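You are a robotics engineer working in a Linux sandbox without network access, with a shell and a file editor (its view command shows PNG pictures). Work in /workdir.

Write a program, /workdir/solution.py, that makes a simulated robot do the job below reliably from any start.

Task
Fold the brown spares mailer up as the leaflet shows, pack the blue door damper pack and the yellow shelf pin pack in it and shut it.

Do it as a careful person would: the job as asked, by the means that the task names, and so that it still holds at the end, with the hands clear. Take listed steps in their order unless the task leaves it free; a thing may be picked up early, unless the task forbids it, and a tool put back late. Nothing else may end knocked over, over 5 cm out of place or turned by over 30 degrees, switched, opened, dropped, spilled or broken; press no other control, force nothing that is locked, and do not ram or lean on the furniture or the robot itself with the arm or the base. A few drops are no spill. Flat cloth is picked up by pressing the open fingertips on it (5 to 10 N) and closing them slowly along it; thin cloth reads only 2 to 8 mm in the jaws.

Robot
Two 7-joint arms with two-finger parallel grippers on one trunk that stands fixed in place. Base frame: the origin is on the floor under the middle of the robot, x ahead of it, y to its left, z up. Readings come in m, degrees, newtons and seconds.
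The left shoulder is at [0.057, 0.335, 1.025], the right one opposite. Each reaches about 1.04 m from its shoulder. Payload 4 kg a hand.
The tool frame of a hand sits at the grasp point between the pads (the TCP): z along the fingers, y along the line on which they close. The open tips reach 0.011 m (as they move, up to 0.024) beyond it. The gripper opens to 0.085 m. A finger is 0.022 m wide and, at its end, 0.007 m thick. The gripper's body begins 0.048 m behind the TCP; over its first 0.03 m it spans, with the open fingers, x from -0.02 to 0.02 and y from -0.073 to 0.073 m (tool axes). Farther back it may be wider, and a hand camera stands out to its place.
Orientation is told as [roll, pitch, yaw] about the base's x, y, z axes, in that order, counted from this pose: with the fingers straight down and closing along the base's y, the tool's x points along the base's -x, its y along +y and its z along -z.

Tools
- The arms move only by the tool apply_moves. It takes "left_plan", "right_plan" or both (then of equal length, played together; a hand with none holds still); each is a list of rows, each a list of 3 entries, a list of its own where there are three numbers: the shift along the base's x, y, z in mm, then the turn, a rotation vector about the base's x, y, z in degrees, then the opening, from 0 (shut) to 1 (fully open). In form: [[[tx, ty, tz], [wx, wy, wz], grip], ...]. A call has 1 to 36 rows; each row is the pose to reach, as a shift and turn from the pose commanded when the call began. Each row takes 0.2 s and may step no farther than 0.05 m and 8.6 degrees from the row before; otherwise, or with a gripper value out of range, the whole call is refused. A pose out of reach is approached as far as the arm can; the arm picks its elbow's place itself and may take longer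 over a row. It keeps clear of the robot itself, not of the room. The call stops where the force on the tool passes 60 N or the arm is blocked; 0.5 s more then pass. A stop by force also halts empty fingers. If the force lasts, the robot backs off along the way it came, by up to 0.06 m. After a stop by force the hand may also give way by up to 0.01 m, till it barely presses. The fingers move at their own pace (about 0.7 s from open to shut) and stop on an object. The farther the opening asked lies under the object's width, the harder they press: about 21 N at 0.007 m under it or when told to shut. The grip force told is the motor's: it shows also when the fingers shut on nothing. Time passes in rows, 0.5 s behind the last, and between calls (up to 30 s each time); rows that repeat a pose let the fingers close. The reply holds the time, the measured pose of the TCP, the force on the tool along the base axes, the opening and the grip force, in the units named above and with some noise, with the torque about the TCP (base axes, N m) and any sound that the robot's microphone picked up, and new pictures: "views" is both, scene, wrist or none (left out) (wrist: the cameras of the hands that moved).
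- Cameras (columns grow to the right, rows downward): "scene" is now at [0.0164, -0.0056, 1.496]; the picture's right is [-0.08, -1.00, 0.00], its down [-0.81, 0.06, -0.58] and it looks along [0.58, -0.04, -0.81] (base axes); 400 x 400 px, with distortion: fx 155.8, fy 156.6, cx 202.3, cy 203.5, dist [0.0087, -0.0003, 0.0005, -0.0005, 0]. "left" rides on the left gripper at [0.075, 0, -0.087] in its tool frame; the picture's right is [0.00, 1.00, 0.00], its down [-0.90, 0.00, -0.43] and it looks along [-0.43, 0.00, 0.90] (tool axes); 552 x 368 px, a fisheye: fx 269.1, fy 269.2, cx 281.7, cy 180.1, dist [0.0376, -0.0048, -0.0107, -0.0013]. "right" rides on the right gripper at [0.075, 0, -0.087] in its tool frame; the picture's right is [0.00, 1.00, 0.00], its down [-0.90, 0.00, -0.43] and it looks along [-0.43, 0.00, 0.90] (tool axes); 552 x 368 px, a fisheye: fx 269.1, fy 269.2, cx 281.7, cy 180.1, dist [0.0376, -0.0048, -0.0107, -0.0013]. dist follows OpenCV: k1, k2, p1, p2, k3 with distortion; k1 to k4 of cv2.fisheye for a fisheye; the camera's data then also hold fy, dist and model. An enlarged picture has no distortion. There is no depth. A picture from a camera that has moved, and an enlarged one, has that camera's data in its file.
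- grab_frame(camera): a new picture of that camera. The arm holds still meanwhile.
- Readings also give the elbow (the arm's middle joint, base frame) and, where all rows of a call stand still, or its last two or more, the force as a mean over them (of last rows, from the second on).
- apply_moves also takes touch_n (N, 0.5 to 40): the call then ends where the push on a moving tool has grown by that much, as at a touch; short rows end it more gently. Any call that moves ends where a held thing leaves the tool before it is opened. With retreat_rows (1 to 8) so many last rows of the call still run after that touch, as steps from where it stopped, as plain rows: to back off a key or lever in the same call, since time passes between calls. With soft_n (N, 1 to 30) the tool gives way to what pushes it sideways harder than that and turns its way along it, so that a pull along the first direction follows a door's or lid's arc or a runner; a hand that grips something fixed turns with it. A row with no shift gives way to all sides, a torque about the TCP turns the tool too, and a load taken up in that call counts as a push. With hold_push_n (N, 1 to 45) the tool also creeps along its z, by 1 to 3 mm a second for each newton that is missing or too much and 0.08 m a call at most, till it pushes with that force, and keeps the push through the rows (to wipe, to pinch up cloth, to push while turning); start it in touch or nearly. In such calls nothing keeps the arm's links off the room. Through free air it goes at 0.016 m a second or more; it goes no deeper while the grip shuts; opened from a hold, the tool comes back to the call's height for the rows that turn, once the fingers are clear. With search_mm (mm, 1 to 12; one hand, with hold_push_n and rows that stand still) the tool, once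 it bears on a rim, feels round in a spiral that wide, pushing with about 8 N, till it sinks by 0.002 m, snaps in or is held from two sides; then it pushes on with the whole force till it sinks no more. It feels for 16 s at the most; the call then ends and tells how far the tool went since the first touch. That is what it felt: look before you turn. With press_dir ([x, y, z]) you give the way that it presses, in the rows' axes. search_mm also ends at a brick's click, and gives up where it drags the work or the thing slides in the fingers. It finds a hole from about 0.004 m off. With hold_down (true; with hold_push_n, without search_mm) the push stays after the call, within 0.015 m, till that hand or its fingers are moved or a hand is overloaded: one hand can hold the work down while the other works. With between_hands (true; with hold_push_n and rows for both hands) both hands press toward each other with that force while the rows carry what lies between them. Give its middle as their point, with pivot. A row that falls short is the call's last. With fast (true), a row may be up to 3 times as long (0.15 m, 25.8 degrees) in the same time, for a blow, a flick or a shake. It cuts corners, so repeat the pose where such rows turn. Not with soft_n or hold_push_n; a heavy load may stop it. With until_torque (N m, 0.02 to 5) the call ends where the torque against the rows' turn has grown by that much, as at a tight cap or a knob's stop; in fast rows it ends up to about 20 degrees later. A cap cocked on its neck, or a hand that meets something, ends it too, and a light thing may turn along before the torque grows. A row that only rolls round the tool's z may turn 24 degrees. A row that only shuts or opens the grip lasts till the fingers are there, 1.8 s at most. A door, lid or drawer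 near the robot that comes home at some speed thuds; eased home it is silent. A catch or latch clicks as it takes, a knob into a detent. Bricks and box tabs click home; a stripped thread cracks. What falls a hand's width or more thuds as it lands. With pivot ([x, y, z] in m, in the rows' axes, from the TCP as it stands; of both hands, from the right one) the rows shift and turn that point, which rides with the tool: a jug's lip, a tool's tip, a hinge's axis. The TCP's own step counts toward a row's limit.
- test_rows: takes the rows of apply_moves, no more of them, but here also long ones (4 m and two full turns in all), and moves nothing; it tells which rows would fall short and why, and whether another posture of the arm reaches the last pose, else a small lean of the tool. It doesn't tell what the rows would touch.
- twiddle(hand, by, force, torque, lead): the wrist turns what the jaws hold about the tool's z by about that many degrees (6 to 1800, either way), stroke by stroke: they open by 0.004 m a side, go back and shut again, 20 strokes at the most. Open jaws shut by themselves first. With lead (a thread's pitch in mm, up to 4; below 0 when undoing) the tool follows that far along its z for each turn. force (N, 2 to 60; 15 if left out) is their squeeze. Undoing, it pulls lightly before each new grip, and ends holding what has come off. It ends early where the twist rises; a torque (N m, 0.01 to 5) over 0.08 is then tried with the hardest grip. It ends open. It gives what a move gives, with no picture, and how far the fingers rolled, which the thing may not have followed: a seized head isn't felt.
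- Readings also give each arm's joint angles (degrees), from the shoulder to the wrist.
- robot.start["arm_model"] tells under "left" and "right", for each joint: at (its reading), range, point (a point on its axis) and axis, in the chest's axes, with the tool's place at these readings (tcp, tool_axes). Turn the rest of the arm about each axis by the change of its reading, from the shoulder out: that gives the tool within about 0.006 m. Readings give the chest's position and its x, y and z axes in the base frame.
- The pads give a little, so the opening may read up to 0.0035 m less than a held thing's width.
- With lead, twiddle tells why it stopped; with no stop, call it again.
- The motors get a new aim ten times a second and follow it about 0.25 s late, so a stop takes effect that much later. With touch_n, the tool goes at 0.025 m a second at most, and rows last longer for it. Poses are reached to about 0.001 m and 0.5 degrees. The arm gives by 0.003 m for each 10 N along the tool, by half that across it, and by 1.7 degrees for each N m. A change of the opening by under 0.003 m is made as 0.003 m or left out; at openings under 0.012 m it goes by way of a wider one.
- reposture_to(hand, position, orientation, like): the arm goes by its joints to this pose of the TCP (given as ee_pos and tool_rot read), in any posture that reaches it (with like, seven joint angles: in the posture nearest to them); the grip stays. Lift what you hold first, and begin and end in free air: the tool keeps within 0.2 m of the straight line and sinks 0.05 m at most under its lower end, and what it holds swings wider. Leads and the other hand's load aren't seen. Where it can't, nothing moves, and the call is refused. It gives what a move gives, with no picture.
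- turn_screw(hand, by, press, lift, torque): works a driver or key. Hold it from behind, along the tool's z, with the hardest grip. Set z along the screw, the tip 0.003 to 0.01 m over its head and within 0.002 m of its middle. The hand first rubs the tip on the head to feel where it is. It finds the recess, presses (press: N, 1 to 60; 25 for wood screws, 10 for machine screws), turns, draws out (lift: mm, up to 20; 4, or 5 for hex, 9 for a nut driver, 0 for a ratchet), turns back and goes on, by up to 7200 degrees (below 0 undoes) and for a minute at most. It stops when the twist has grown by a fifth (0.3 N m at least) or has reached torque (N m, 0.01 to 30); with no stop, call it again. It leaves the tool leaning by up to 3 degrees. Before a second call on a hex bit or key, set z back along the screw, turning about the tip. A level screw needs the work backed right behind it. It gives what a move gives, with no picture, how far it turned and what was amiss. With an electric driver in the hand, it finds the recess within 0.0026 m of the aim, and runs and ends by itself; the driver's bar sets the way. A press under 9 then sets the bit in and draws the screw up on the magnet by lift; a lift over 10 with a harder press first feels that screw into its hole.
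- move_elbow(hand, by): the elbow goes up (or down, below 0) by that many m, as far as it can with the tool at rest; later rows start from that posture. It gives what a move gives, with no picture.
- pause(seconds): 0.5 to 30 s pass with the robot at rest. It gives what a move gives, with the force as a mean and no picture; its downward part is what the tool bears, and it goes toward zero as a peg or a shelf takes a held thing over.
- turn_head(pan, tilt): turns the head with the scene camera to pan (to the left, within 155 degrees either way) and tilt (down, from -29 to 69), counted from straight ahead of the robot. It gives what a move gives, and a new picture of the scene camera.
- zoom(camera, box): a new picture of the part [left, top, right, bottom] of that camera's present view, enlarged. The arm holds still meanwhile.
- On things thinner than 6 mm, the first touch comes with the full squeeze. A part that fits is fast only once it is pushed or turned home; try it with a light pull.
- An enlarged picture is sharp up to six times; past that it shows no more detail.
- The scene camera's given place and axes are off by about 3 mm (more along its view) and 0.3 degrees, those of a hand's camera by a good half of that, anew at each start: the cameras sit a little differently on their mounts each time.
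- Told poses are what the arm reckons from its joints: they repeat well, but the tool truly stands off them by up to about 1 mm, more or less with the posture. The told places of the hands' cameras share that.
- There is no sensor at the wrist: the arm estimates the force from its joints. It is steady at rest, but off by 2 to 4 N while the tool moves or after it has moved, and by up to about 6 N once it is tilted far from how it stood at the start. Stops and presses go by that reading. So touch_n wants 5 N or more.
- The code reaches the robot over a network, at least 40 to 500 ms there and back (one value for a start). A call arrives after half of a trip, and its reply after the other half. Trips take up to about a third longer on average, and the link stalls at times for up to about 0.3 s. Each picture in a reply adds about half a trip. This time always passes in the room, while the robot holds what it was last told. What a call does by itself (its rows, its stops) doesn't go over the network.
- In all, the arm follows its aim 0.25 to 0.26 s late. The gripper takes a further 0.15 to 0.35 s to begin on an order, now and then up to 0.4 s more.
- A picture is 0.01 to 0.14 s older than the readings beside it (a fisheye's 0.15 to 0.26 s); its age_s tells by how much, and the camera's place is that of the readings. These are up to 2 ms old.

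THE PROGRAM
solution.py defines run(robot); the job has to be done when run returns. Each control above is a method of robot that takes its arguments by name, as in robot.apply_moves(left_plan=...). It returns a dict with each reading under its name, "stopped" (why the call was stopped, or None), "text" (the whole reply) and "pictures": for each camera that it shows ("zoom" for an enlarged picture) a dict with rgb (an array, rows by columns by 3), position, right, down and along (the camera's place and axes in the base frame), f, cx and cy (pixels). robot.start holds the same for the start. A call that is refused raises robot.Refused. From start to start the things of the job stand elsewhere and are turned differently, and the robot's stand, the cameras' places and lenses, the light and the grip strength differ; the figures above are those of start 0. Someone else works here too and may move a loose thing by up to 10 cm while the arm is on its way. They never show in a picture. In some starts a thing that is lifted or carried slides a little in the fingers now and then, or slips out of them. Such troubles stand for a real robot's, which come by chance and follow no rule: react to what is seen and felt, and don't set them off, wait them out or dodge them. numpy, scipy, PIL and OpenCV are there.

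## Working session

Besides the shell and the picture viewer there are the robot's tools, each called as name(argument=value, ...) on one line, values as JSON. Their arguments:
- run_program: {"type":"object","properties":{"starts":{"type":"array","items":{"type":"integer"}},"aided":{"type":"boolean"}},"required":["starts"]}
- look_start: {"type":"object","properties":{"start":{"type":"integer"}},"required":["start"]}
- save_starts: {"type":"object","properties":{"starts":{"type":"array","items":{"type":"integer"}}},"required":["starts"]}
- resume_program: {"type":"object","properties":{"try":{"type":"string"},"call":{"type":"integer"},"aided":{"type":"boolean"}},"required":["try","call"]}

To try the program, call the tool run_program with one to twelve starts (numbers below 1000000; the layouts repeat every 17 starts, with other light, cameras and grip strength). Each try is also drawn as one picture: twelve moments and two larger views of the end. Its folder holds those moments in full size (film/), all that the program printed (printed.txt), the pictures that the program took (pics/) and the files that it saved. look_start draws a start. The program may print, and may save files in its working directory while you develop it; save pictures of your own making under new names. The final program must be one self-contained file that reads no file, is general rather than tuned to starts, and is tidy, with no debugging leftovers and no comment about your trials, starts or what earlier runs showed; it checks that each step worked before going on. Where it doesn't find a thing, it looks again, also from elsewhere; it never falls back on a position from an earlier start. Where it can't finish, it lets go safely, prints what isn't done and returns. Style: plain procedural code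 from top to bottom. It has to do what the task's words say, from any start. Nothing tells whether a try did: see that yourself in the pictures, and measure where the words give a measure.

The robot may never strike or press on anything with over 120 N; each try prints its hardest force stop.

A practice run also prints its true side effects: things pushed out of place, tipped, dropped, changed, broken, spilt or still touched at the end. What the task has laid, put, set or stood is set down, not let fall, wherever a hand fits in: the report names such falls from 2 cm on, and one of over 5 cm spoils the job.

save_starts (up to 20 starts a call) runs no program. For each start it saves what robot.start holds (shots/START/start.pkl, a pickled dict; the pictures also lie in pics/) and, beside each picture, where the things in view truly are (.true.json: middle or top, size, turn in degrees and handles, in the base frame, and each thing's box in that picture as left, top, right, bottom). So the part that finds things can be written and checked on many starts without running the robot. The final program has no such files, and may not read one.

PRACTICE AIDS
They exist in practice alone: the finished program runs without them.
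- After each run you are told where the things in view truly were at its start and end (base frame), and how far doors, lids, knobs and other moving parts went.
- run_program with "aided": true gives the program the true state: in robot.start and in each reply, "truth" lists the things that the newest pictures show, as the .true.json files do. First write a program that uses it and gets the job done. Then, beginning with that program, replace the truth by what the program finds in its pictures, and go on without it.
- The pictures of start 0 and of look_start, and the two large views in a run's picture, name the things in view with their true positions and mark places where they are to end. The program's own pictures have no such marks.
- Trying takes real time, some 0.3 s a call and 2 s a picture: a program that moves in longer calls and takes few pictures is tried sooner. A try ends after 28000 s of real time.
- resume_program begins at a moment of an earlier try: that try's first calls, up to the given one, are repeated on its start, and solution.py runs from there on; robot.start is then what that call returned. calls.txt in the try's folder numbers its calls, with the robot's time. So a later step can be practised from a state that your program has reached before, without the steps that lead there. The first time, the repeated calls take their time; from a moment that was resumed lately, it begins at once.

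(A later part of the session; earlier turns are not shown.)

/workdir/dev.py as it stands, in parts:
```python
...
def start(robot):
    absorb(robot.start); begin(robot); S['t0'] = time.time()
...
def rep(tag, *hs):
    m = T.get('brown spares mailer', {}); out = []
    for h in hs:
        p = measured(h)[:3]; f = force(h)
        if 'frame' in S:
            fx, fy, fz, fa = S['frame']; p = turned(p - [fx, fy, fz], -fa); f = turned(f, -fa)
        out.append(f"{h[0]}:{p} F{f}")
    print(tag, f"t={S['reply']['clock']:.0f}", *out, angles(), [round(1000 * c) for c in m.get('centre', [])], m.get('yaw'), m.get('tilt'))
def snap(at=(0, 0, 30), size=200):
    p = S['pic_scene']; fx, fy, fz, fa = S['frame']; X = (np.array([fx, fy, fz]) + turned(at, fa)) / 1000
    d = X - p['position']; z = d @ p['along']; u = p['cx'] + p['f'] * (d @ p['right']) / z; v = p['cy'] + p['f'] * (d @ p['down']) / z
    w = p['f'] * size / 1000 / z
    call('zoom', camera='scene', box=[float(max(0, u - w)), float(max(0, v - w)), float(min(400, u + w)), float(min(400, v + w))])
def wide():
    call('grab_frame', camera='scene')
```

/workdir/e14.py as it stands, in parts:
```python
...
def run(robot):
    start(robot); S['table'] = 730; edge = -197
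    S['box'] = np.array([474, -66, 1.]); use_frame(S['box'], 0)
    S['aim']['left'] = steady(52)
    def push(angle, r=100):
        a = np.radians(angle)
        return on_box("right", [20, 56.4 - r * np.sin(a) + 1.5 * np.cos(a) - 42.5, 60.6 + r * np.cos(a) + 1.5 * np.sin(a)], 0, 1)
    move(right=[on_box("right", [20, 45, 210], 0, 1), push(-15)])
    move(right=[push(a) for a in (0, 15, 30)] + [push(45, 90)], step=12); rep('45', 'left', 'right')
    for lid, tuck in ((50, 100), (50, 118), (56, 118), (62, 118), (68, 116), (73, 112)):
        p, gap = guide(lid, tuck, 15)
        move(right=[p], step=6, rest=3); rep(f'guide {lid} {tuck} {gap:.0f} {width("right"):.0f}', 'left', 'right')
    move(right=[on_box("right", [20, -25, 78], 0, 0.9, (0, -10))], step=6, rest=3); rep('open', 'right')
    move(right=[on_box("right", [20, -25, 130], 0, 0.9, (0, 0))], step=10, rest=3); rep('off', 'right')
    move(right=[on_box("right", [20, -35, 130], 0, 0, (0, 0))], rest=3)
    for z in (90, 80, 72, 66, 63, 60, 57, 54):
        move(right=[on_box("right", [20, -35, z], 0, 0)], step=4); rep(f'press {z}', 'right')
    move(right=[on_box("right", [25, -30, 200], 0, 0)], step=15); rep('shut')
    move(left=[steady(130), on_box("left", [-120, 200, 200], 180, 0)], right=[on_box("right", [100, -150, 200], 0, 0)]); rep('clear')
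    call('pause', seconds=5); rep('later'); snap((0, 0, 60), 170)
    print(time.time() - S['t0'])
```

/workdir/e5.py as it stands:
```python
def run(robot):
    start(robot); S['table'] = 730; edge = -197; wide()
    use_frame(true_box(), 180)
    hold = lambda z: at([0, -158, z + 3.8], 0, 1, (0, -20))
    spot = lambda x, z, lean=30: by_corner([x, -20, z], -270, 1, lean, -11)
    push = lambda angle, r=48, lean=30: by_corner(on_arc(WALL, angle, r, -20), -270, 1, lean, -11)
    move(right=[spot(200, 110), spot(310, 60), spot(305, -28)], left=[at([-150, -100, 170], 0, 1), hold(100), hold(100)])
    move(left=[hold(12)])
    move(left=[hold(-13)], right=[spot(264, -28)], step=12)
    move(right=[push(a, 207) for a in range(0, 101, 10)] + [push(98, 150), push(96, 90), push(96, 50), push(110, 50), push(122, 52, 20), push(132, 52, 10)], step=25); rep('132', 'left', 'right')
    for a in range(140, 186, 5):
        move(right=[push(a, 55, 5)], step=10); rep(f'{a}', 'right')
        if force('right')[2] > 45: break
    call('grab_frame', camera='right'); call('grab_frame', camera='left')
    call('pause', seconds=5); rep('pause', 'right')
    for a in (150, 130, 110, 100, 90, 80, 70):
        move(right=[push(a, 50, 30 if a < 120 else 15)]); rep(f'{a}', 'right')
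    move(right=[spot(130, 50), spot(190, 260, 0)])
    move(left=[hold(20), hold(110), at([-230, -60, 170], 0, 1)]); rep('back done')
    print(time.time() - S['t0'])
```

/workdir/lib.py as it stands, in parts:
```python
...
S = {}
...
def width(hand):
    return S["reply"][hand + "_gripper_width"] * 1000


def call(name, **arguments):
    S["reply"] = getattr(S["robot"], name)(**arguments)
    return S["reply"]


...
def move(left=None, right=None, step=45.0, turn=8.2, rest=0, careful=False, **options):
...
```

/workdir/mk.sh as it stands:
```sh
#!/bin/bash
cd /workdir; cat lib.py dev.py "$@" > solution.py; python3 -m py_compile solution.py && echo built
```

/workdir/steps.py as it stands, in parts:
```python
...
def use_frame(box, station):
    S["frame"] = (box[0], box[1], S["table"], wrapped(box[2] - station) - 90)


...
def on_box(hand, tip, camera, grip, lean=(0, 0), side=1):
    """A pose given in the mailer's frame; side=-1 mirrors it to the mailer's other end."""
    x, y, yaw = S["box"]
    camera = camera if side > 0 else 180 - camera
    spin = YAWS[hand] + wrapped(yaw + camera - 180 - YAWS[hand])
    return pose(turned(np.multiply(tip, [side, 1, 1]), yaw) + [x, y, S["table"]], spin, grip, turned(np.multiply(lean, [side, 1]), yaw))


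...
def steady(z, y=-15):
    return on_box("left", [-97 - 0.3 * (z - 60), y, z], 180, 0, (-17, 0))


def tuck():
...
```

resume_program(try="027_start16", call=200, aided=true)

```text
start 16: the program crashed; ended at 498 s after 22 calls; force stops 0; side effects: none; picture: runs/028_start16/film.png
truly, at the start (base frame, m): brown spares mailer middle [0.507, -0.06, 0.731], turned 1.0 degrees; blue door damper pack middle [0.81, -0.031, 0.738], turned -29.0 degrees; brown spares mailer inside top [0.507, -0.056, 0.733], turned 1.0 degrees; yellow shelf pin pack middle [0.802, 0.067, 0.738], turned -17.0 degrees; mailer leaflet middle [0.55, 0.333, 0.987], turned 0.0 degrees; brown spares mailer tuck flap middle [0.502, 0.191, 0.731], turned to -0.0 degrees (shut 90.0, open 0.0); brown spares mailer lid middle [0.504, 0.111, 0.731], turned to -0.0 degrees (shut 90.0, open 0.0); brown spares mailer right lid wing middle [0.607, 0.114, 0.731], turned to 0.0 degrees (shut 90.0, open 0.0); brown spares mailer left lid wing middle [0.4, 0.109, 0.731], turned to 0.0 degrees (shut 90.0, open 0.0); brown spares mailer back wall middle [0.505, 0.027, 0.731], turned to -0.0 degrees (shut 90.0, open 0.0); brown spares mailer front wall middle [0.509, -0.145, 0.731], turned to 0.0 degrees (shut 90.0, open 0.0); brown spares mailer right back ear middle [0.62, 0.027, 0.731], turned to 0.0 degrees (shut 90.0, open 0.0); brown spares mailer left back ear middle [0.391, 0.023, 0.731], turned to 0.0 degrees (shut 90.0, open 0.0); brown spares mailer left front ear middle [0.394, -0.147, 0.731], turned to -0.0 degrees (shut 90.0, open 0.0); brown spares mailer right front ear middle [0.624, -0.142, 0.731], turned to -0.0 degrees (shut 90.0, open 0.0); brown spares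 mailer left outer wall middle [0.384, -0.062, 0.731], turned to -0.0 degrees (shut 90.0, open 0.0)
truly, at the end (base frame, m): brown spares mailer middle [0.475, -0.069, 0.731], turned -1.0 degrees; blue door damper pack middle [0.81, -0.031, 0.738], turned -29.0 degrees; yellow shelf pin pack middle [0.802, 0.067, 0.738], turned -17.0 degrees; brown spares mailer tuck flap middle [0.475, -0.12, 0.84], turned to 77.6 degrees (shut 90.0, open 0.0); brown spares mailer right lid wing middle [0.557, -0.072, 0.807], turned to 89.6 degrees (shut 90.0, open 0.0); brown spares mailer right wall top middle [0.565, -0.07, 0.79], turned to 92.1 degrees (shut 90.0, open 0.0); brown spares mailer lid middle [0.475, -0.057, 0.824], turned to 51.6 degrees (shut 90.0, open 0.0); brown spares mailer front wall middle [0.475, -0.125, 0.761], turned to 90.7 degrees (shut 90.0, open 0.0); brown spares mailer right outer wall middle [0.569, -0.07, 0.761], turned to 89.5 degrees (shut 90.0, open 0.0); brown spares mailer left lid wing middle [0.394, -0.07, 0.807], turned to 93.1 degrees (shut 90.0, open 0.0); brown spares mailer left wall top middle [0.385, -0.068, 0.791], turned to 83.2 degrees (shut 90.0, open 0.0); brown spares mailer back wall middle [0.476, -0.013, 0.761], turned to 90.9 degrees (shut 90.0, open 0.0); mailer leaflet middle [0.55, 0.333, 0.987], turned 0.0 degrees; brown spares mailer left outer wall middle [0.382, -0.068, 0.761], turned to 89.6 degrees (shut 90.0, open 0.0)
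truly, parts that move: brown spares mailer tuck flap turns from 90 (shut) to 0 (open) degrees: -0 at the start, -0.6 to 172 on the way, 77.6 at the end; brown spares mailer lid turns from 90 (shut) to 0 (open) degrees: -0 at the start, -5.5 to 86.5 on the way, 51.6 at the end; brown spares mailer right lid wing turns from 90 (shut) to 0 (open) degrees: 0 at the start, 0 to 89.6 on the way, 89.6 at the end; brown spares mailer left lid wing turns from 90 (shut) to 0 (open) degrees: 0 at the start, 0 to 93.1 on the way, 93.1 at the end; brown spares mailer back wall turns from 90 (shut) to 0 (open) degrees: -0 at the start, -0 to 91.3 on the way, 90.9 at the end; brown spares mailer front wall turns from 90 (shut) to 0 (open) degrees: 0 at the start, 0 to 91.3 on the way, 90.7 at the end; brown spares mailer right back ear turns from 90 (shut) to 0 (open) degrees: 0 at the start, 0 to 0 on the way, 0 at the end; brown spares mailer left back ear turns from 90 (shut) to 0 (open) degrees: 0 at the start, 0 to 0 on the way, 0 at the end
70 r:[24.6 19.2 79.3] F[-1.5  0.1  3.3] FW=90 LFE=90 LIW=96 LLW=93 LOW=90 LWT=83 lid=56 RFE=90 RIW=87 RLW=90 RWT=92 TF=99 [475, -68, 731] 0.0 0
off t=473 r:[ 24.7  19.1 131.4] F[-0.9 -1.3  0.5] BW=91 FW=90 LFE=90 LIW=96 LLW=93 LOW=90 LWT=83 lid=37 RIW=87 RLW=90 RWT=92 TF=99 [476, -69, 731] 0.0 0
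press 90 t=478 r:[34.  19.  91.1] F[-1.1 -0.4  1.7] FW=89 LFE=90 LIW=96 LLW=93 LOW=90 LWT=83 lid=71 RFE=90 RIW=87 RLW=90 RWT=92 TF=88 [476, -69, 731] -1.0 0
press 80 t=479 r:[35.4 20.  81.8] F[-0.1  0.5  3.6] FW=90 LFE=90 LIW=96 LLW=93 LOW=90 LWT=83 lid=76 RFE=90 RIW=87 RLW=90 RWT=92 TF=84 [476, -69, 731] -1.0 0
press 72 t=481 r:[34.7 20.  74.7] F[-0.2  0.6  4.2] FW=90 LFE=90 LIW=96 LLW=93 LOW=90 LWT=83 lid=81 RFE=90 RIW=87 RLW=90 RWT=92 TF=78 [476, -69, 731] -1.0 0
press 66 t=482 r:[35.2 20.2 69.5] F[ 1.5 -0.4  5.3] FW=91 LFE=90 LIW=96 LLW=93 LOW=90 LWT=83 lid=84 RFE=90 RIW=87 RLW=90 RWT=92 TF=71 [476, -69, 731] -1.0 0
press 63 t=483 r:[35.4 20.1 67.6] F[ 1.2 -0.6  8.8] FW=91 LFE=90 LIW=96 LLW=93 LOW=90 LWT=83 lid=85 RFE=90 RIW=87 RLW=90 RWT=92 TF=65 [476, -69, 731] -1.0 0
press 60 t=484 r:[35.7 20.1 66.5] F[ 3.1 -1.3 12. ] FW=91 LFE=90 LIW=96 LLW=93 LOW=90 LWT=83 lid=86 RFE=90 RIW=87 RLW=90 RWT=92 TF=59 [476, -69, 731] -1.0 0
press 57 t=485 r:[35.4 20.3 65.8] F[ 3.8 -2.4 16.7] FW=91 LFE=90 LIW=96 LLW=93 LOW=90 LWT=83 lid=86 RFE=90 RIW=87 RLW=90 RWT=92 TF=54 [476, -69, 731] -1.0 0
press 54 t=486 r:[35.7 20.1 64.8] F[ 4.7 -3.6 22.1] FW=91 LFE=90 LIW=96 LLW=93 LOW=90 LWT=83 lid=86 RFE=90 RIW=87 RLW=90 RWT=92 TF=48 [476, -69, 731] -1.0 0
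shut t=489 BW=91 FW=91 LFE=90 LIW=96 LLW=93 LOW=90 LWT=83 lid=52 RIW=87 RLW=90 RWT=92 TF=78 [476, -69, 731] -1.0 0
clear t=492 BW=91 FW=91 LLW=93 LWT=83 lid=52 RFE=90 RIW=87 RLW=90 ROW=90 RWT=92 TF=78 [475, -69, 731] -1.0 0
later t=498 BW=91 FW=91 LLW=93 LWT=83 lid=52 RFE=90 RIW=87 RLW=90 ROW=90 RWT=92 TF=78 [475, -69, 731] -1.0 0
Traceback (most recent call last):
  File "solution.py", line 436, in run
    call('pause', seconds=5); rep('later'); snap((0, 0, 60), 170)
                                            ~~~~^^^^^^^^^^^^^^^^^
  File "solution.py", line 167, in snap
    p = S['pic_scene']; fx, fy, fz, fa = S['frame']; X = (np.array([fx, fy, fz]) + turned(at, fa)) / 1000
        ~^^^^^^^^^^^^^
KeyError: 'pic_scene'
```

```bash
cd /workdir; head -12 runs/028*/printed.txt; grep -n "tuck" runs/028*/printed.txt | head -3; python3 - <<'EOF'
import json
t=json.load(open('/workdir/shots/16/pics/000_scene.true.json'))['things']
for x in t: print({k:v for k,v in x.items() if k not in ('box',)})
EOF
```

```text
45 t=457 l:[ 15.7 -95.4  59.9] F[-2.8 -0.3 13.2] r:[ 48.4  19.2 126.5] F[-1.2 -0.6  2.5] FW=90 LFE=90 LIW=96 LLW=93 LOW=90 LWT=83 lid=40 RFE=90 RIW=87 RLW=90 RWT=92 TF=99 [475, -68, 731] 0.0 0
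guide 50 100 36 37 t=460 l:[ 15.8 -95.4  59.9] F[-2.8 -0.3 13.3] r:[ 25.5  19.8 113.9] F[-0.9  0.1  2. ] FW=90 LFE=90 LIW=96 LLW=93 LOW=90 LWT=83 lid=46 RFE=90 RIW=87 RLW=90 RWT=92 TF=106 [475, -68, 731] 0.0 0
guide 50 118 33 33 t=462 l:[ 15.8 -95.4  59.9] F[-2.9 -0.3 13.4] r:[ 19.5  20.  110. ] F[ 0.5 -0.7  2.8] FW=90 LFE=90 LIW=96 LLW=93 LOW=90 LWT=83 lid=46 RFE=90 RIW=87 RLW=90 RWT=92 TF=122 [475, -68, 731] 0.0 0
guide 56 118 36 37 t=463 l:[ 15.8 -95.4  59.9] F[-2.9 -0.3 13.4] r:[ 20.8  19.6 101.2] F[-0.2 -0.9  4.1] FW=90 LFE=90 LIW=96 LLW=93 LOW=90 LWT=83 lid=50 RFE=90 RIW=87 RLW=90 RWT=92 TF=122 [475, -68, 731] 0.0 0
guide 62 118 39 40 t=465 l:[ 15.8 -95.4  59.9] F[-2.7 -0.3 13.3] r:[22.9 19.9 90.8] F[ 0.5 -0.1  4.2] FW=90 LFE=90 LIW=96 LLW=93 LOW=90 LWT=83 lid=57 RFE=90 RIW=87 RLW=90 RWT=92 TF=122 [475, -68, 731] 0.0 0
guide 68 116 45 46 t=467 l:[ 15.8 -95.4  59.9] F[-2.8 -0.5 13.4] r:[22.9 20.3 81.4] F[0.8 1.8 5.7] FW=90 LFE=90 LIW=96 LLW=93 LOW=90 LWT=83 lid=63 RFE=90 RIW=87 RLW=90 RWT=92 TF=121 [475, -68, 731] 0.0 0
guide 73 112 53 54 t=469 l:[ 15.8 -95.5  59.9] F[-2.7 -0.5 13.4] r:[22.1 19.3 74. ] F[-0.  -0.8  5.6] FW=90 LFE=90 LIW=96 LLW=93 LOW=90 LWT=83 lid=67 RFE=90 RIW=87 RLW=90 RWT=92 TF=117 [475, -68, 731] 0.0 0
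open t=470 r:[24.6 19.2 79.3] F[-1.5  0.1  3.3] FW=90 LFE=90 LIW=96 LLW=93 LOW=90 LWT=83 lid=56 RFE=90 RIW=87 RLW=90 RWT=92 TF=99 [475, -68, 731] 0.0 0
off t=473 r:[ 24.7  19.1 131.4] F[-0.9 -1.3  0.5] BW=91 FW=90 LFE=90 LIW=96 LLW=93 LOW=90 LWT=83 lid=37 RIW=87 RLW=90 RWT=92 TF=99 [476, -69, 731] 0.0 0
press 90 t=478 r:[34.  19.  91.1] F[-1.1 -0.4  1.7] FW=89 LFE=90 LIW=96 LLW=93 LOW=90 LWT=83 lid=71 RFE=90 RIW=87 RLW=90 RWT=92 TF=88 [476, -69, 731] -1.0 0
press 80 t=479 r:[35.4 20.  81.8] F[-0.1  0.5  3.6] FW=90 LFE=90 LIW=96 LLW=93 LOW=90 LWT=83 lid=76 RFE=90 RIW=87 RLW=90 RWT=92 TF=84 [476, -69, 731] -1.0 0
press 72 t=481 r:[34.7 20.  74.7] F[-0.2  0.6  4.2] FW=90 LFE=90 LIW=96 LLW=93 LOW=90 LWT=83 lid=81 RFE=90 RIW=87 RLW=90 RWT=92 TF=78 [476, -69, 731] -1.0 0
{'name': 'brown spares mailer', 'centre': [0.507, -0.06, 0.731], 'size': [0.186, 0.113, 0.003], 'yaw': 1.0, 'tilt': 0, 'foot_top_z': [0.73, 0.733]}
{'name': 'blue door damper pack', 'centre': [0.81, -0.031, 0.738], 'size': [0.09, 0.046, 0.017], 'yaw': -29.0, 'tilt': 0, 'foot_top_z': [0.73, 0.747]}
{'name': 'brown spares mailer inside', 'top': [0.507, -0.056, 0.733], 'size': [0.142, 0.086], 'yaw': 1.0}
{'name': 'yellow shelf pin pack', 'centre': [0.802, 0.067, 0.738], 'size': [0.09, 0.046, 0.017], 'yaw': -17.0, 'tilt': 0, 'foot_top_z': [0.73, 0.747]}
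{'name': 'mailer leaflet', 'centre': [0.55, 0.333, 0.987], 'size': [0.42, 0.155, 0.283], 'yaw': 0.0, 'tilt': 0, 'foot_top_z': [0.845, 1.128]}
{'name': 'brown spares mailer tuck flap', 'centre': [0.502, 0.191, 0.731], 'handles': [[0.502, 0.21, 0.731]], 'moves': 'turns', 'axis': [1.0, 0.02, 0.0], 'pivot': [0.503, 0.165, 0.731], 'now': -0.0, 'shut_open': [90.0, 0.0]}
{'name': 'brown spares mailer lid', 'centre': [0.504, 0.111, 0.731], 'moves': 'turns', 'axis': [1.0, 0.02, 0.0], 'pivot': [0.505, 0.056, 0.731], 'now': -0.0, 'shut_open': [90.0, 0.0]}
{'name': 'brown spares mailer right lid wing', 'centre': [0.607, 0.114, 0.731], 'handles': [[0.627, 0.126, 0.731]], 'moves': 'turns', 'axis': [0.02, -1.0, 0.0], 'pivot': [0.586, 0.111, 0.731], 'now': 0.0, 'shut_open': [90.0, 0.0]}
{'name': 'brown spares mailer left lid wing', 'centre': [0.4, 0.109, 0.731], 'handles': [[0.379, 0.121, 0.731]], 'moves': 'turns', 'axis': [-0.02, 1.0, 0.0], 'pivot': [0.422, 0.107, 0.731], 'now': 0.0, 'shut_open': [90.0, 0.0]}
{'name': 'brown spares mailer back wall', 'centre': [0.505, 0.027, 0.731], 'moves': 'turns', 'axis': [1.0, 0.02, 0.0], 'pivot': [0.506, -0.003, 0.731], 'now': -0.0, 'shut_open': [90.0, 0.0]}
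{'name': 'brown spares mailer front wall', 'centre': [0.509, -0.145, 0.731], 'moves': 'turns', 'axis': [-1.0, -0.02, 0.0], 'pivot': [0.508, -0.116, 0.731], 'now': 0.0, 'shut_open': [90.0, 0.0]}
{'name': 'brown spares mailer right back ear', 'centre': [0.62, 0.027, 0.731], 'handles': [[0.64, 0.024, 0.731]], 'moves': 'turns', 'axis': [0.02, -1.0, 0.0], 'pivot': [0.595, 0.029, 0.731], 'now': 0.0, 'shut_open': [90.0, 0.0]}
{'name': 'brown spares mailer left back ear', 'centre': [0.391, 0.023, 0.731], 'handles': [[0.371, 0.018, 0.731]], 'moves': 'turns', 'axis': [-0.02, 1.0, 0.0], 'pivot': [0.415, 0.025, 0.731], 'now': 0.0, 'shut_open': [90.0, 0.0]}
{'name': 'brown spares mailer left front ear', 'centre': [0.394, -0.147, 0.731], 'handles': [[0.374, -0.143, 0.731]], 'moves': 'turns', 'axis': [-0.02, 1.0, 0.0], 'pivot': [0.419, -0.148, 0.731], 'now': -0.0, 'shut_open': [90.0, 0.0]}
{'name': 'brown spares mailer right front ear', 'centre': [0.624, -0.142, 0.731], 'handles': [[0.643, -0.138, 0.731]], 'moves': 'turns', 'axis': [0.02, -1.0, 0.0], 'pivot': [0.599, -0.145, 0.731], 'now': -0.0, 'shut_open': [90.0, 0.0]}
{'name': 'brown spares mailer left outer wall', 'centre': [0.384, -0.062, 0.731], 'moves': 'turns', 'axis': [-0.02, 1.0, 0.0], 'pivot': [0.414, -0.062, 0.731], 'now': -0.0, 'shut_open': [90.0, 0.0]}
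```

```bash
cd /workdir; python3 - <<'EOF'
s=open('e14.py').read()
a=s.index("    move(right=[on_box(\"right\", [20, -25, 78]")
b=s.index("    move(right=[on_box(\"right\", [25, -30, 200]")
new='''    def rear(y, z, gap=85, lean=10):
        return on_box("right", [20, y - gap / 2 * np.cos(np.radians(lean)), z - gap / 2 * np.sin(np.radians(lean))], 0, gap / 85, (0, -lean))
    for k in ((0, 76, 60, 15), (-3, 72, 80), (-15, 70), (-30, 68), (-35, 65), (-35, 62), (-35, 59), (-35, 56), (-35, 53)):
        move(right=[rear(*k)], step=4, rest=2); rep(f'rear {k}', 'right')
    move(right=[rear(-35, 62)], step=3); rep('ease', 'right')
    move(right=[rear(-35, 68)], step=3); rep('ease', 'right')
    move(right=[rear(-35, 80)], step=3); rep('ease', 'right')
'''
s=s[:a]+new+s[b:]
s=s.replace('on_box("right", [25, -30, 200], 0, 0)','rear(-35, 200)').replace("start(robot); S['table'] = 730; edge = -197","start(robot); S['table'] = 730; edge = -197; wide()")
open('e14.py','w').write(s)
EOF
./mk.sh steps.py e14.py
```

```text
built
```

resume_program(try="027_start16", call=200, aided=true)

```text
start 16: the program ran to its end; ended at 503 s after 25 calls; force stops 0; side effects: none; picture: runs/029_start16/film.png
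truly, at the start (base frame, m): brown spares mailer middle [0.507, -0.06, 0.731], turned 1.0 degrees; blue door damper pack middle [0.81, -0.031, 0.738], turned -29.0 degrees; brown spares mailer inside top [0.507, -0.056, 0.733], turned 1.0 degrees; yellow shelf pin pack middle [0.802, 0.067, 0.738], turned -17.0 degrees; mailer leaflet middle [0.55, 0.333, 0.987], turned 0.0 degrees; brown spares mailer tuck flap middle [0.502, 0.191, 0.731], turned to -0.0 degrees (shut 90.0, open 0.0); brown spares mailer lid middle [0.504, 0.111, 0.731], turned to -0.0 degrees (shut 90.0, open 0.0); brown spares mailer right lid wing middle [0.607, 0.114, 0.731], turned to 0.0 degrees (shut 90.0, open 0.0); brown spares mailer left lid wing middle [0.4, 0.109, 0.731], turned to 0.0 degrees (shut 90.0, open 0.0); brown spares mailer back wall middle [0.505, 0.027, 0.731], turned to -0.0 degrees (shut 90.0, open 0.0); brown spares mailer front wall middle [0.509, -0.145, 0.731], turned to 0.0 degrees (shut 90.0, open 0.0); brown spares mailer right back ear middle [0.62, 0.027, 0.731], turned to 0.0 degrees (shut 90.0, open 0.0); brown spares mailer left back ear middle [0.391, 0.023, 0.731], turned to 0.0 degrees (shut 90.0, open 0.0); brown spares mailer left front ear middle [0.394, -0.147, 0.731], turned to -0.0 degrees (shut 90.0, open 0.0); brown spares mailer right front ear middle [0.624, -0.142, 0.731], turned to -0.0 degrees (shut 90.0, open 0.0); brown spares mailer left outer wall middle [0.384, -0.062, 0.731], turned to -0.0 degrees (shut 90.0, open 0.0)
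truly, at the end (base frame, m): brown spares mailer middle [0.476, -0.072, 0.731], turned -2.0 degrees; blue door damper pack middle [0.81, -0.031, 0.738], turned -29.0 degrees; yellow shelf pin pack middle [0.802, 0.067, 0.738], turned -17.0 degrees; brown spares mailer tuck flap middle [0.474, -0.118, 0.827], turned to 98.9 degrees (shut 90.0, open 0.0); brown spares mailer right lid wing middle [0.558, -0.077, 0.803], turned to 89.6 degrees (shut 90.0, open 0.0); brown spares mailer right wall top middle [0.566, -0.075, 0.79], turned to 92.1 degrees (shut 90.0, open 0.0); brown spares mailer lid middle [0.476, -0.062, 0.821], turned to 55.8 degrees (shut 90.0, open 0.0); brown spares mailer front wall middle [0.474, -0.128, 0.761], turned to 89.4 degrees (shut 90.0, open 0.0); brown spares mailer right outer wall middle [0.569, -0.075, 0.761], turned to 89.5 degrees (shut 90.0, open 0.0); brown spares mailer right inner wall middle [0.562, -0.075, 0.761], turned to 87.2 degrees (shut 90.0, open 0.0); brown spares mailer left lid wing middle [0.395, -0.072, 0.803], turned to 93.1 degrees (shut 90.0, open 0.0); brown spares mailer left wall top middle [0.386, -0.069, 0.791], turned to 83.3 degrees (shut 90.0, open 0.0); brown spares mailer back wall middle [0.478, -0.016, 0.761], turned to 90.9 degrees (shut 90.0, open 0.0); mailer leaflet middle [0.55, 0.333, 0.987], turned 0.0 degrees; brown spares mailer left outer wall middle [0.382, -0.068, 0.761], turned to 89.6 degrees (shut 90.0, open 0.0); brown spares mailer left inner wall middle [0.389, -0.069, 0.762], turned to 95.9 degrees (shut 90.0, open 0.0)
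truly, parts that move: brown spares mailer tuck flap turns from 90 (shut) to 0 (open) degrees: -0 at the start, -0 to 124.9 on the way, 98.9 at the end; brown spares mailer lid turns from 90 (shut) to 0 (open) degrees: -0 at the start, -0 to 91.5 on the way, 55.8 at the end; brown spares mailer right lid wing turns from 90 (shut) to 0 (open) degrees: 0 at the start, 0 to 89.6 on the way, 89.6 at the end; brown spares mailer left lid wing turns from 90 (shut) to 0 (open) degrees: 0 at the start, 0 to 93.1 on the way, 93.1 at the end; brown spares mailer back wall turns from 90 (shut) to 0 (open) degrees: -0 at the start, -0 to 91.3 on the way, 90.9 at the end; brown spares mailer front wall turns from 90 (shut) to 0 (open) degrees: 0 at the start, 0 to 90.1 on the way, 89.4 at the end; brown spares mailer right back ear turns from 90 (shut) to 0 (open) degrees: 0 at the start, 0 to 0 on the way, 0 at the end; brown spares mailer left back ear turns from 90 (shut) to 0 (open) degrees: 0 at the start, 0 to 0 on the way, 0 at the end
-1.0 0
guide 73 112 53 54 t=470 l:[ 15.9 -95.5  59.9] F[-2.9  0.1 13.6] r:[22.9 19.7 73.9] F[2.5 0.2 4.3] BW=91 FW=90 LIW=96 LLW=93 LOW=90 LWT=83 lid=67 RIW=87 RLW=90 ROW=90 RWT=92 TF=119 [476, -70, 731] -1.0 0
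rear (0, 76, 60, 15) t=472 r:[26.9 19.5 70.4] F[-3.4 -1.3  3.1] BW=91 FW=90 LIW=96 LLW=93 LOW=90 LWT=83 lid=69 RIW=87 RLW=90 ROW=90 RWT=92 TF=107 [476, -70, 731] -1.0 0
rear (-3, 72, 80) t=474 r:[42.  19.5 66.9] F[-3.5  1.3  2.9] BW=91 FW=90 LIW=96 LLW=93 LOW=90 LWT=83 lid=75 RIW=87 RLW=90 ROW=90 RWT=92 TF=101 [476, -70, 731] -1.0 0
rear (-15, 70) t=476 r:[57.3 19.8 63.9] F[-2.5 -0.5  3.6] BW=91 FW=90 LIW=96 LLW=93 LOW=90 LWT=83 lid=80 RIW=87 RLW=90 ROW=90 RWT=92 TF=98 [476, -71, 731] -2.0 0
rear (-30, 68) t=478 r:[71.9 19.4 61.9] F[-2.  -0.1  1.8] BW=91 FW=90 LIW=96 LLW=93 LOW=90 LWT=83 lid=83 RIW=87 RLW=90 ROW=90 RWT=92 TF=98 [476, -72, 731] -2.0 0
rear (-35, 65) t=480 r:[76.6 19.5 58.9] F[-2.5  0.3  3.1] BW=91 FW=90 LIW=96 LLW=93 LOW=90 LWT=83 lid=85 RIW=87 RLW=90 ROW=90 RWT=92 TF=98 [476, -72, 731] -2.0 0
rear (-35, 62) t=482 r:[76.7 19.5 56.8] F[-1.9  0.5  3. ] BW=91 FW=90 LIW=96 LLW=93 LOW=90 LWT=83 lid=87 RIW=87 RLW=90 ROW=90 RWT=92 TF=98 [476, -72, 731] -2.0 0
rear (-35, 59) t=483 r:[77.  19.3 53. ] F[-1.2  0.3  1.9] BW=91 FW=89 LIW=96 LLW=93 LOW=90 LWT=83 lid=89 RIW=87 RLW=90 ROW=90 RWT=92 TF=98 [476, -72, 731] -2.0 0
rear (-35, 56) t=484 r:[76.9 19.1 49.9] F[-0.8  1.3  1.7] BW=91 FW=89 LIW=96 LLW=93 LOW=90 LWT=83 lid=92 RIW=87 RLW=90 ROW=90 RWT=92 TF=98 [476, -72, 731] -2.0 0
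rear (-35, 53) t=486 r:[75.9 19.3 49.2] F[-0.1  0.   5.6] BW=91 FW=89 LIW=96 LLW=93 LOW=90 LWT=83 lid=92 RIW=87 RLW=90 ROW=90 RWT=92 TF=98 [476, -72, 731] -2.0 0
ease t=488 r:[77.  19.6 55.8] F[-1.9  0.9  1. ] BW=91 FW=89 LIW=96 LLW=93 LOW=90 LWT=83 lid=87 RIW=87 RLW=90 ROW=90 RWT=92 TF=98 [476, -72, 731] -2.0 0
ease t=490 r:[77.  19.1 61.1] F[-0.8  1.8  0.6] BW=91 FW=89 LIW=96 LLW=93 LOW=90 LWT=83 lid=84 RIW=87 RLW=90 ROW=90 RWT=92 TF=98 [476, -72, 731] -2.0 0
ease t=491 r:[76.9 19.2 72.4] F[0.  1.8 1.1] BW=91 FW=89 LIW=96 LLW=93 LOW=90 LWT=83 lid=76 RIW=87 RLW=90 ROW=90 RWT=92 TF=100 [476, -72, 731] -2.0 0
shut t=494 BW=91 FW=89 LIW=96 LLW=93 LOW=90 LWT=83 lid=63 RIW=87 RLW=90 ROW=90 RWT=92 TF=104 [476, -72, 731] -2.0 0
clear t=496 BW=91 FW=89 LIW=96 LLW=93 LOW=90 LWT=83 lid=56 RIW=87 RLW=90 ROW=90 RWT=92 TF=99 [476, -72, 731] -2.0 0
later t=502 BW=91 FW=89 LIW=96 LLW=93 LOW=90 LWT=83 lid=56 RIW=87 RLW=90 ROW=90 RWT=92 TF=99 [476, -72, 731] -2.0 0
152.0055763721466
```

```bash
cd /workdir; awk '$1>=186 && $1<=193' runs/027*/calls.txt | tr '\n' ';'; cat > e15.py <<'EOF'

def guide(lid, tuck, lean, radius=30, x=10):
    """Jaws astride the tuck's crease: the rear finger on the lid, the front one on the tuck."""
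    a, t = np.radians(lid), np.radians(lid + tuck)
    along, out = np.array([-np.sin(a), np.cos(a)]), np.array([np.cos(a), np.sin(a)])
    down, face = np.array([-np.sin(t), np.cos(t)]), np.array([np.cos(t), np.sin(t)])
    hinge = np.array([56.4, 60.6])
    front = hinge + 109.5 * along + radius * down + 1.5 * face
    across = np.array([np.cos(np.radians(lean)), np.sin(np.radians(lean))])
    gap = (1.5 - (front - hinge) @ out) / (across @ out)
    return on_box("right", [x, *(front + across * gap / 2)], 0, gap / 85, (0, -lean))


def run(robot):
    start(robot); S['table'] = 730; edge = -197; wide()
    S['box'] = np.array([474, -66, 1.]); use_frame(S['box'], 0)
    S['aim']['left'] = steady(52)
    move(left=[steady(46)], right=[on_box("right", [10, 44, 260], 0, 0.4), guide(0, 45, 0, 36)])
    for ks in (((0, 60, 0, 36), (0, 75, 0, 36), (0, 90, 0, 36)), ((10, 100, 0, 36), (20, 100, 0, 36)), ((30, 100, 3, 34), (40, 100, 6, 32)), ((50, 104, 10),), ((56, 110, 12),), ((62, 110, 15),), ((68, 110, 15),), ((73, 108, 15),)):
        move(right=[guide(*k) for k in ks], step=6, rest=2); rep(f'guide {ks[-1]} {width("right"):.0f}', 'right')
    def rear(y, z, gap=85, lean=10):
        return on_box("right", [10, y - gap / 2 * np.cos(np.radians(lean)), z - gap / 2 * np.sin(np.radians(lean))], 0, gap / 85, (0, -lean))
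    for k in ((0, 76, 60, 15), (-3, 72, 80), (-15, 70), (-30, 68), (-35, 62), (-35, 56), (-35, 53), (-35, 50)):
        move(right=[rear(*k)], step=4, rest=2); rep(f'rear {k}', 'right')
    move(right=[rear(-35, 62)], step=3); rep('ease', 'right')
    move(right=[rear(-35, 80)], step=3); rep('ease', 'right')
    move(right=[rear(-35, 200)], step=15); rep('shut', 'left')
    move(left=[steady(130), on_box("left", [-120, 200, 200], 180, 0)], right=[on_box("right", [100, -150, 200], 0, 0)]); rep('clear')
    call('pause', seconds=20); rep('later'); snap((0, 0, 60), 170)
    print(time.time() - S['t0'])
EOF
./mk.sh steps.py e15.py
```

```text
186 426.0 s apply_moves;187 426.4 s zoom;188 429.1 s apply_moves;189 430.8 s apply_moves;190 432.1 s apply_moves;191 435.0 s apply_moves;192 437.1 s apply_moves;193 438.9 s apply_moves;built
```

resume_program(try="027_start16", call=190, aided=true)

```text
start 16: the program ran to its end; ended at 498 s after 24 calls; force stops 0; side effects: none; picture: runs/030_start16/film.png
truly, at the start (base frame, m): brown spares mailer middle [0.507, -0.06, 0.731], turned 1.0 degrees; blue door damper pack middle [0.81, -0.031, 0.738], turned -29.0 degrees; brown spares mailer inside top [0.507, -0.056, 0.733], turned 1.0 degrees; yellow shelf pin pack middle [0.802, 0.067, 0.738], turned -17.0 degrees; mailer leaflet middle [0.55, 0.333, 0.987], turned 0.0 degrees; brown spares mailer tuck flap middle [0.502, 0.191, 0.731], turned to -0.0 degrees (shut 90.0, open 0.0); brown spares mailer lid middle [0.504, 0.111, 0.731], turned to -0.0 degrees (shut 90.0, open 0.0); brown spares mailer right lid wing middle [0.607, 0.114, 0.731], turned to 0.0 degrees (shut 90.0, open 0.0); brown spares mailer left lid wing middle [0.4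, 0.109, 0.731], turned to 0.0 degrees (shut 90.0, open 0.0); brown spares mailer back wall middle [0.505, 0.027, 0.731], turned to -0.0 degrees (shut 90.0, open 0.0); brown spares mailer front wall middle [0.509, -0.145, 0.731], turned to 0.0 degrees (shut 90.0, open 0.0); brown spares mailer right back ear middle [0.62, 0.027, 0.731], turned to 0.0 degrees (shut 90.0, open 0.0); brown spares mailer left back ear middle [0.391, 0.023, 0.731], turned to 0.0 degrees (shut 90.0, open 0.0); brown spares mailer left front ear middle [0.394, -0.147, 0.731], turned to -0.0 degrees (shut 90.0, open 0.0); brown spares mailer right front ear middle [0.624, -0.142, 0.731], turned to -0.0 degrees (shut 90.0, open 0.0); brown spares mailer left outer wall middle [0.384, -0.062, 0.731], turned to -0.0 degrees (shut 90.0, open 0.0)
truly, at the end (base frame, m): blue door damper pack middle [0.81, -0.031, 0.738], turned -29.0 degrees; yellow shelf pin pack middle [0.802, 0.067, 0.738], turned -17.0 degrees; brown spares mailer right wall top middle [0.565, -0.066, 0.79], turned to 92.1 degrees (shut 90.0, open 0.0); brown spares mailer front wall middle [0.476, -0.124, 0.761], turned to 89.2 degrees (shut 90.0, open 0.0); brown spares mailer tuck flap middle [0.476, -0.121, 0.76], turned to 88.4 degrees (shut 90.0, open 0.0); brown spares mailer right lid wing middle [0.557, -0.065, 0.767], turned to 89.6 degrees (shut 90.0, open 0.0); brown spares mailer right outer wall middle [0.569, -0.066, 0.761], turned to 89.5 degrees (shut 90.0, open 0.0); brown spares mailer right inner wall middle [0.562, -0.066, 0.761], turned to 87.2 degrees (shut 90.0, open 0.0); brown spares mailer lid middle [0.475, -0.067, 0.788], turned to 91.2 degrees (shut 90.0, open 0.0); brown spares mailer left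 wall top middle [0.385, -0.068, 0.791], turned to 83.3 degrees (shut 90.0, open 0.0); brown spares mailer back wall middle [0.474, -0.011, 0.761], turned to 91.2 degrees (shut 90.0, open 0.0); mailer leaflet middle [0.55, 0.333, 0.987], turned 0.0 degrees; brown spares mailer left lid wing middle [0.394, -0.068, 0.767], turned to 93.1 degrees (shut 90.0, open 0.0); brown spares mailer left outer wall middle [0.382, -0.068, 0.761], turned to 89.6 degrees (shut 90.0, open 0.0); brown spares mailer left inner wall middle [0.389, -0.068, 0.762], turned to 95.9 degrees (shut 90.0, open 0.0)
truly, parts that move: brown spares mailer tuck flap turns from 90 (shut) to 0 (open) degrees: -0 at the start, -0.6 to 109.6 on the way, 88.4 at the end; brown spares mailer lid turns from 90 (shut) to 0 (open) degrees: -0 at the start, -5.5 to 91.2 on the way, 91.2 at the end; brown spares mailer right lid wing turns from 90 (shut) to 0 (open) degrees: 0 at the start, 0 to 89.6 on the way, 89.6 at the end; brown spares mailer left lid wing turns from 90 (shut) to 0 (open) degrees: 0 at the start, 0 to 93.1 on the way, 93.1 at the end; brown spares mailer back wall turns from 90 (shut) to 0 (open) degrees: -0 at the start, -0 to 91.3 on the way, 91.2 at the end; brown spares mailer front wall turns from 90 (shut) to 0 (open) degrees: 0 at the start, 0 to 90.1 on the way, 89.2 at the end; brown spares mailer right back ear turns from 90 (shut) to 0 (open) degrees: 0 at the start, 0 to 0 on the way, 0 at the end; brown spares mailer left back ear turns from 90 (shut) to 0 (open) degrees: 0 at the start, 0 to 0 on the way, 0 at the end
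 110, 15) 45 t=449 r:[25.4 10.6 88.8] F[ 2.4 -1.6  4.8] FW=90 LFE=90 LIW=96 LLW=93 LOW=90 LWT=83 lid=60 RFE=90 RIW=87 RLW=90 RWT=92 TF=109 [475, -66, 731] 1.0 0
guide (68, 110, 15) 52 t=451 r:[25.1 10.5 79.3] F[ 1.7 -0.3  5.3] FW=90 LFE=90 LIW=96 LLW=93 LOW=90 LWT=83 lid=66 RFE=90 RIW=87 RLW=90 RWT=92 TF=107 [475, -66, 731] 1.0 0
guide (73, 108, 15) 59 t=453 r:[22.7 10.1 70.4] F[2.8 0.5 4.3] FW=90 LFE=90 LIW=96 LLW=93 LOW=90 LWT=83 lid=72 RFE=90 RIW=87 RLW=90 RWT=92 TF=105 [475, -66, 731] 1.0 0
rear (0, 76, 60, 15) t=455 r:[25.1 10.1 70.4] F[-3.8  0.6  5.1] FW=90 LFE=90 LIW=96 LLW=93 LOW=90 LWT=83 lid=72 RFE=90 RIW=87 RLW=90 RWT=92 TF=102 [475, -66, 731] 1.0 0
rear (-3, 72, 80) t=457 r:[40.2 10.1 66.2] F[-2.6 -0.9  3.5] FW=89 LFE=90 LIW=96 LLW=93 LOW=90 LWT=83 lid=75 RFE=90 RIW=87 RLW=90 RWT=92 TF=101 [475, -66, 731] 1.0 0
rear (-15, 70) t=459 r:[56.  10.6 62.7] F[-0.3  0.   0.5] FW=89 LFE=90 LIW=96 LLW=93 LOW=90 LWT=83 lid=81 RFE=90 RIW=87 RLW=90 RWT=92 TF=97 [475, -67, 731] 1.0 0
rear (-30, 68) t=461 r:[70.9 10.4 60.5] F[-1.2 -1.7  2. ] FW=89 LFE=90 LIW=96 LLW=93 LOW=90 LWT=83 lid=84 RFE=90 RIW=87 RLW=90 RWT=92 TF=95 [475, -67, 731] 1.0 0
rear (-35, 62) t=463 r:[75.5 10.2 54.9] F[-2.3  0.3  3.5] FW=89 LFE=90 LIW=96 LLW=93 LOW=90 LWT=83 lid=88 RFE=90 RIW=87 RLW=90 RWT=92 TF=92 [475, -67, 731] 1.0 0
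rear (-35, 56) t=464 r:[77.1 10.4 49.8] F[-0.4  0.6  4.5] FW=89 LFE=90 LIW=96 LLW=93 LOW=90 LWT=83 lid=91 RFE=90 RIW=87 RLW=90 RWT=92 TF=88 [475, -67, 731] 1.0 0
rear (-35, 53) t=466 r:[75.6 10.3 48.9] F[-1.  -0.7  9.2] FW=89 LFE=90 LIW=96 LLW=93 LOW=90 LWT=83 lid=91 RFE=90 RIW=87 RLW=90 RWT=92 TF=88 [475, -67, 731] 1.0 0
rear (-35, 50) t=467 r:[73.5 10.7 48. ] F[-2.3 -1.7 13.2] FW=89 LFE=90 LIW=96 LLW=93 LOW=90 LWT=83 lid=91 RFE=90 RIW=87 RLW=90 RWT=92 TF=88 [475, -67, 731] 1.0 0
ease t=469 r:[75.8 10.2 53.7] F[-2.2  0.8 -0.5] FW=89 LFE=90 LIW=96 LLW=93 LOW=90 LWT=83 lid=91 RFE=90 RIW=87 RLW=90 RWT=92 TF=88 [475, -67, 731] 1.0 0
ease t=471 r:[76.4  9.9 71.9] F[ 0.2  0.6 -0.7] FW=89 LFE=90 LIW=96 LLW=93 LOW=90 LWT=83 lid=91 RFE=90 RIW=87 RLW=90 RWT=92 TF=88 [475, -67, 731] 1.0 0
shut t=474 l:[ 16.2 -94.8  59.8] F[-5.4 -3.1 22.5] BW=91 FW=89 LFE=90 LIW=96 LLW=93 LOW=90 LWT=83 lid=91 RFE=90 RLW=90 RWT=92 TF=88 [475, -67, 731] 1.0 0
clear t=476 BW=91 FW=89 LLW=93 LWT=83 lid=91 RFE=90 RIW=87 RLW=90 ROW=90 RWT=92 TF=88 [475, -67, 731] 1.0 0
later t=497 BW=91 FW=89 LLW=93 LWT=83 lid=91 RFE=90 RIW=87 RLW=90 ROW=90 RWT=92 TF=88 [475, -67, 731] 1.0 0
177.11430859565735
```

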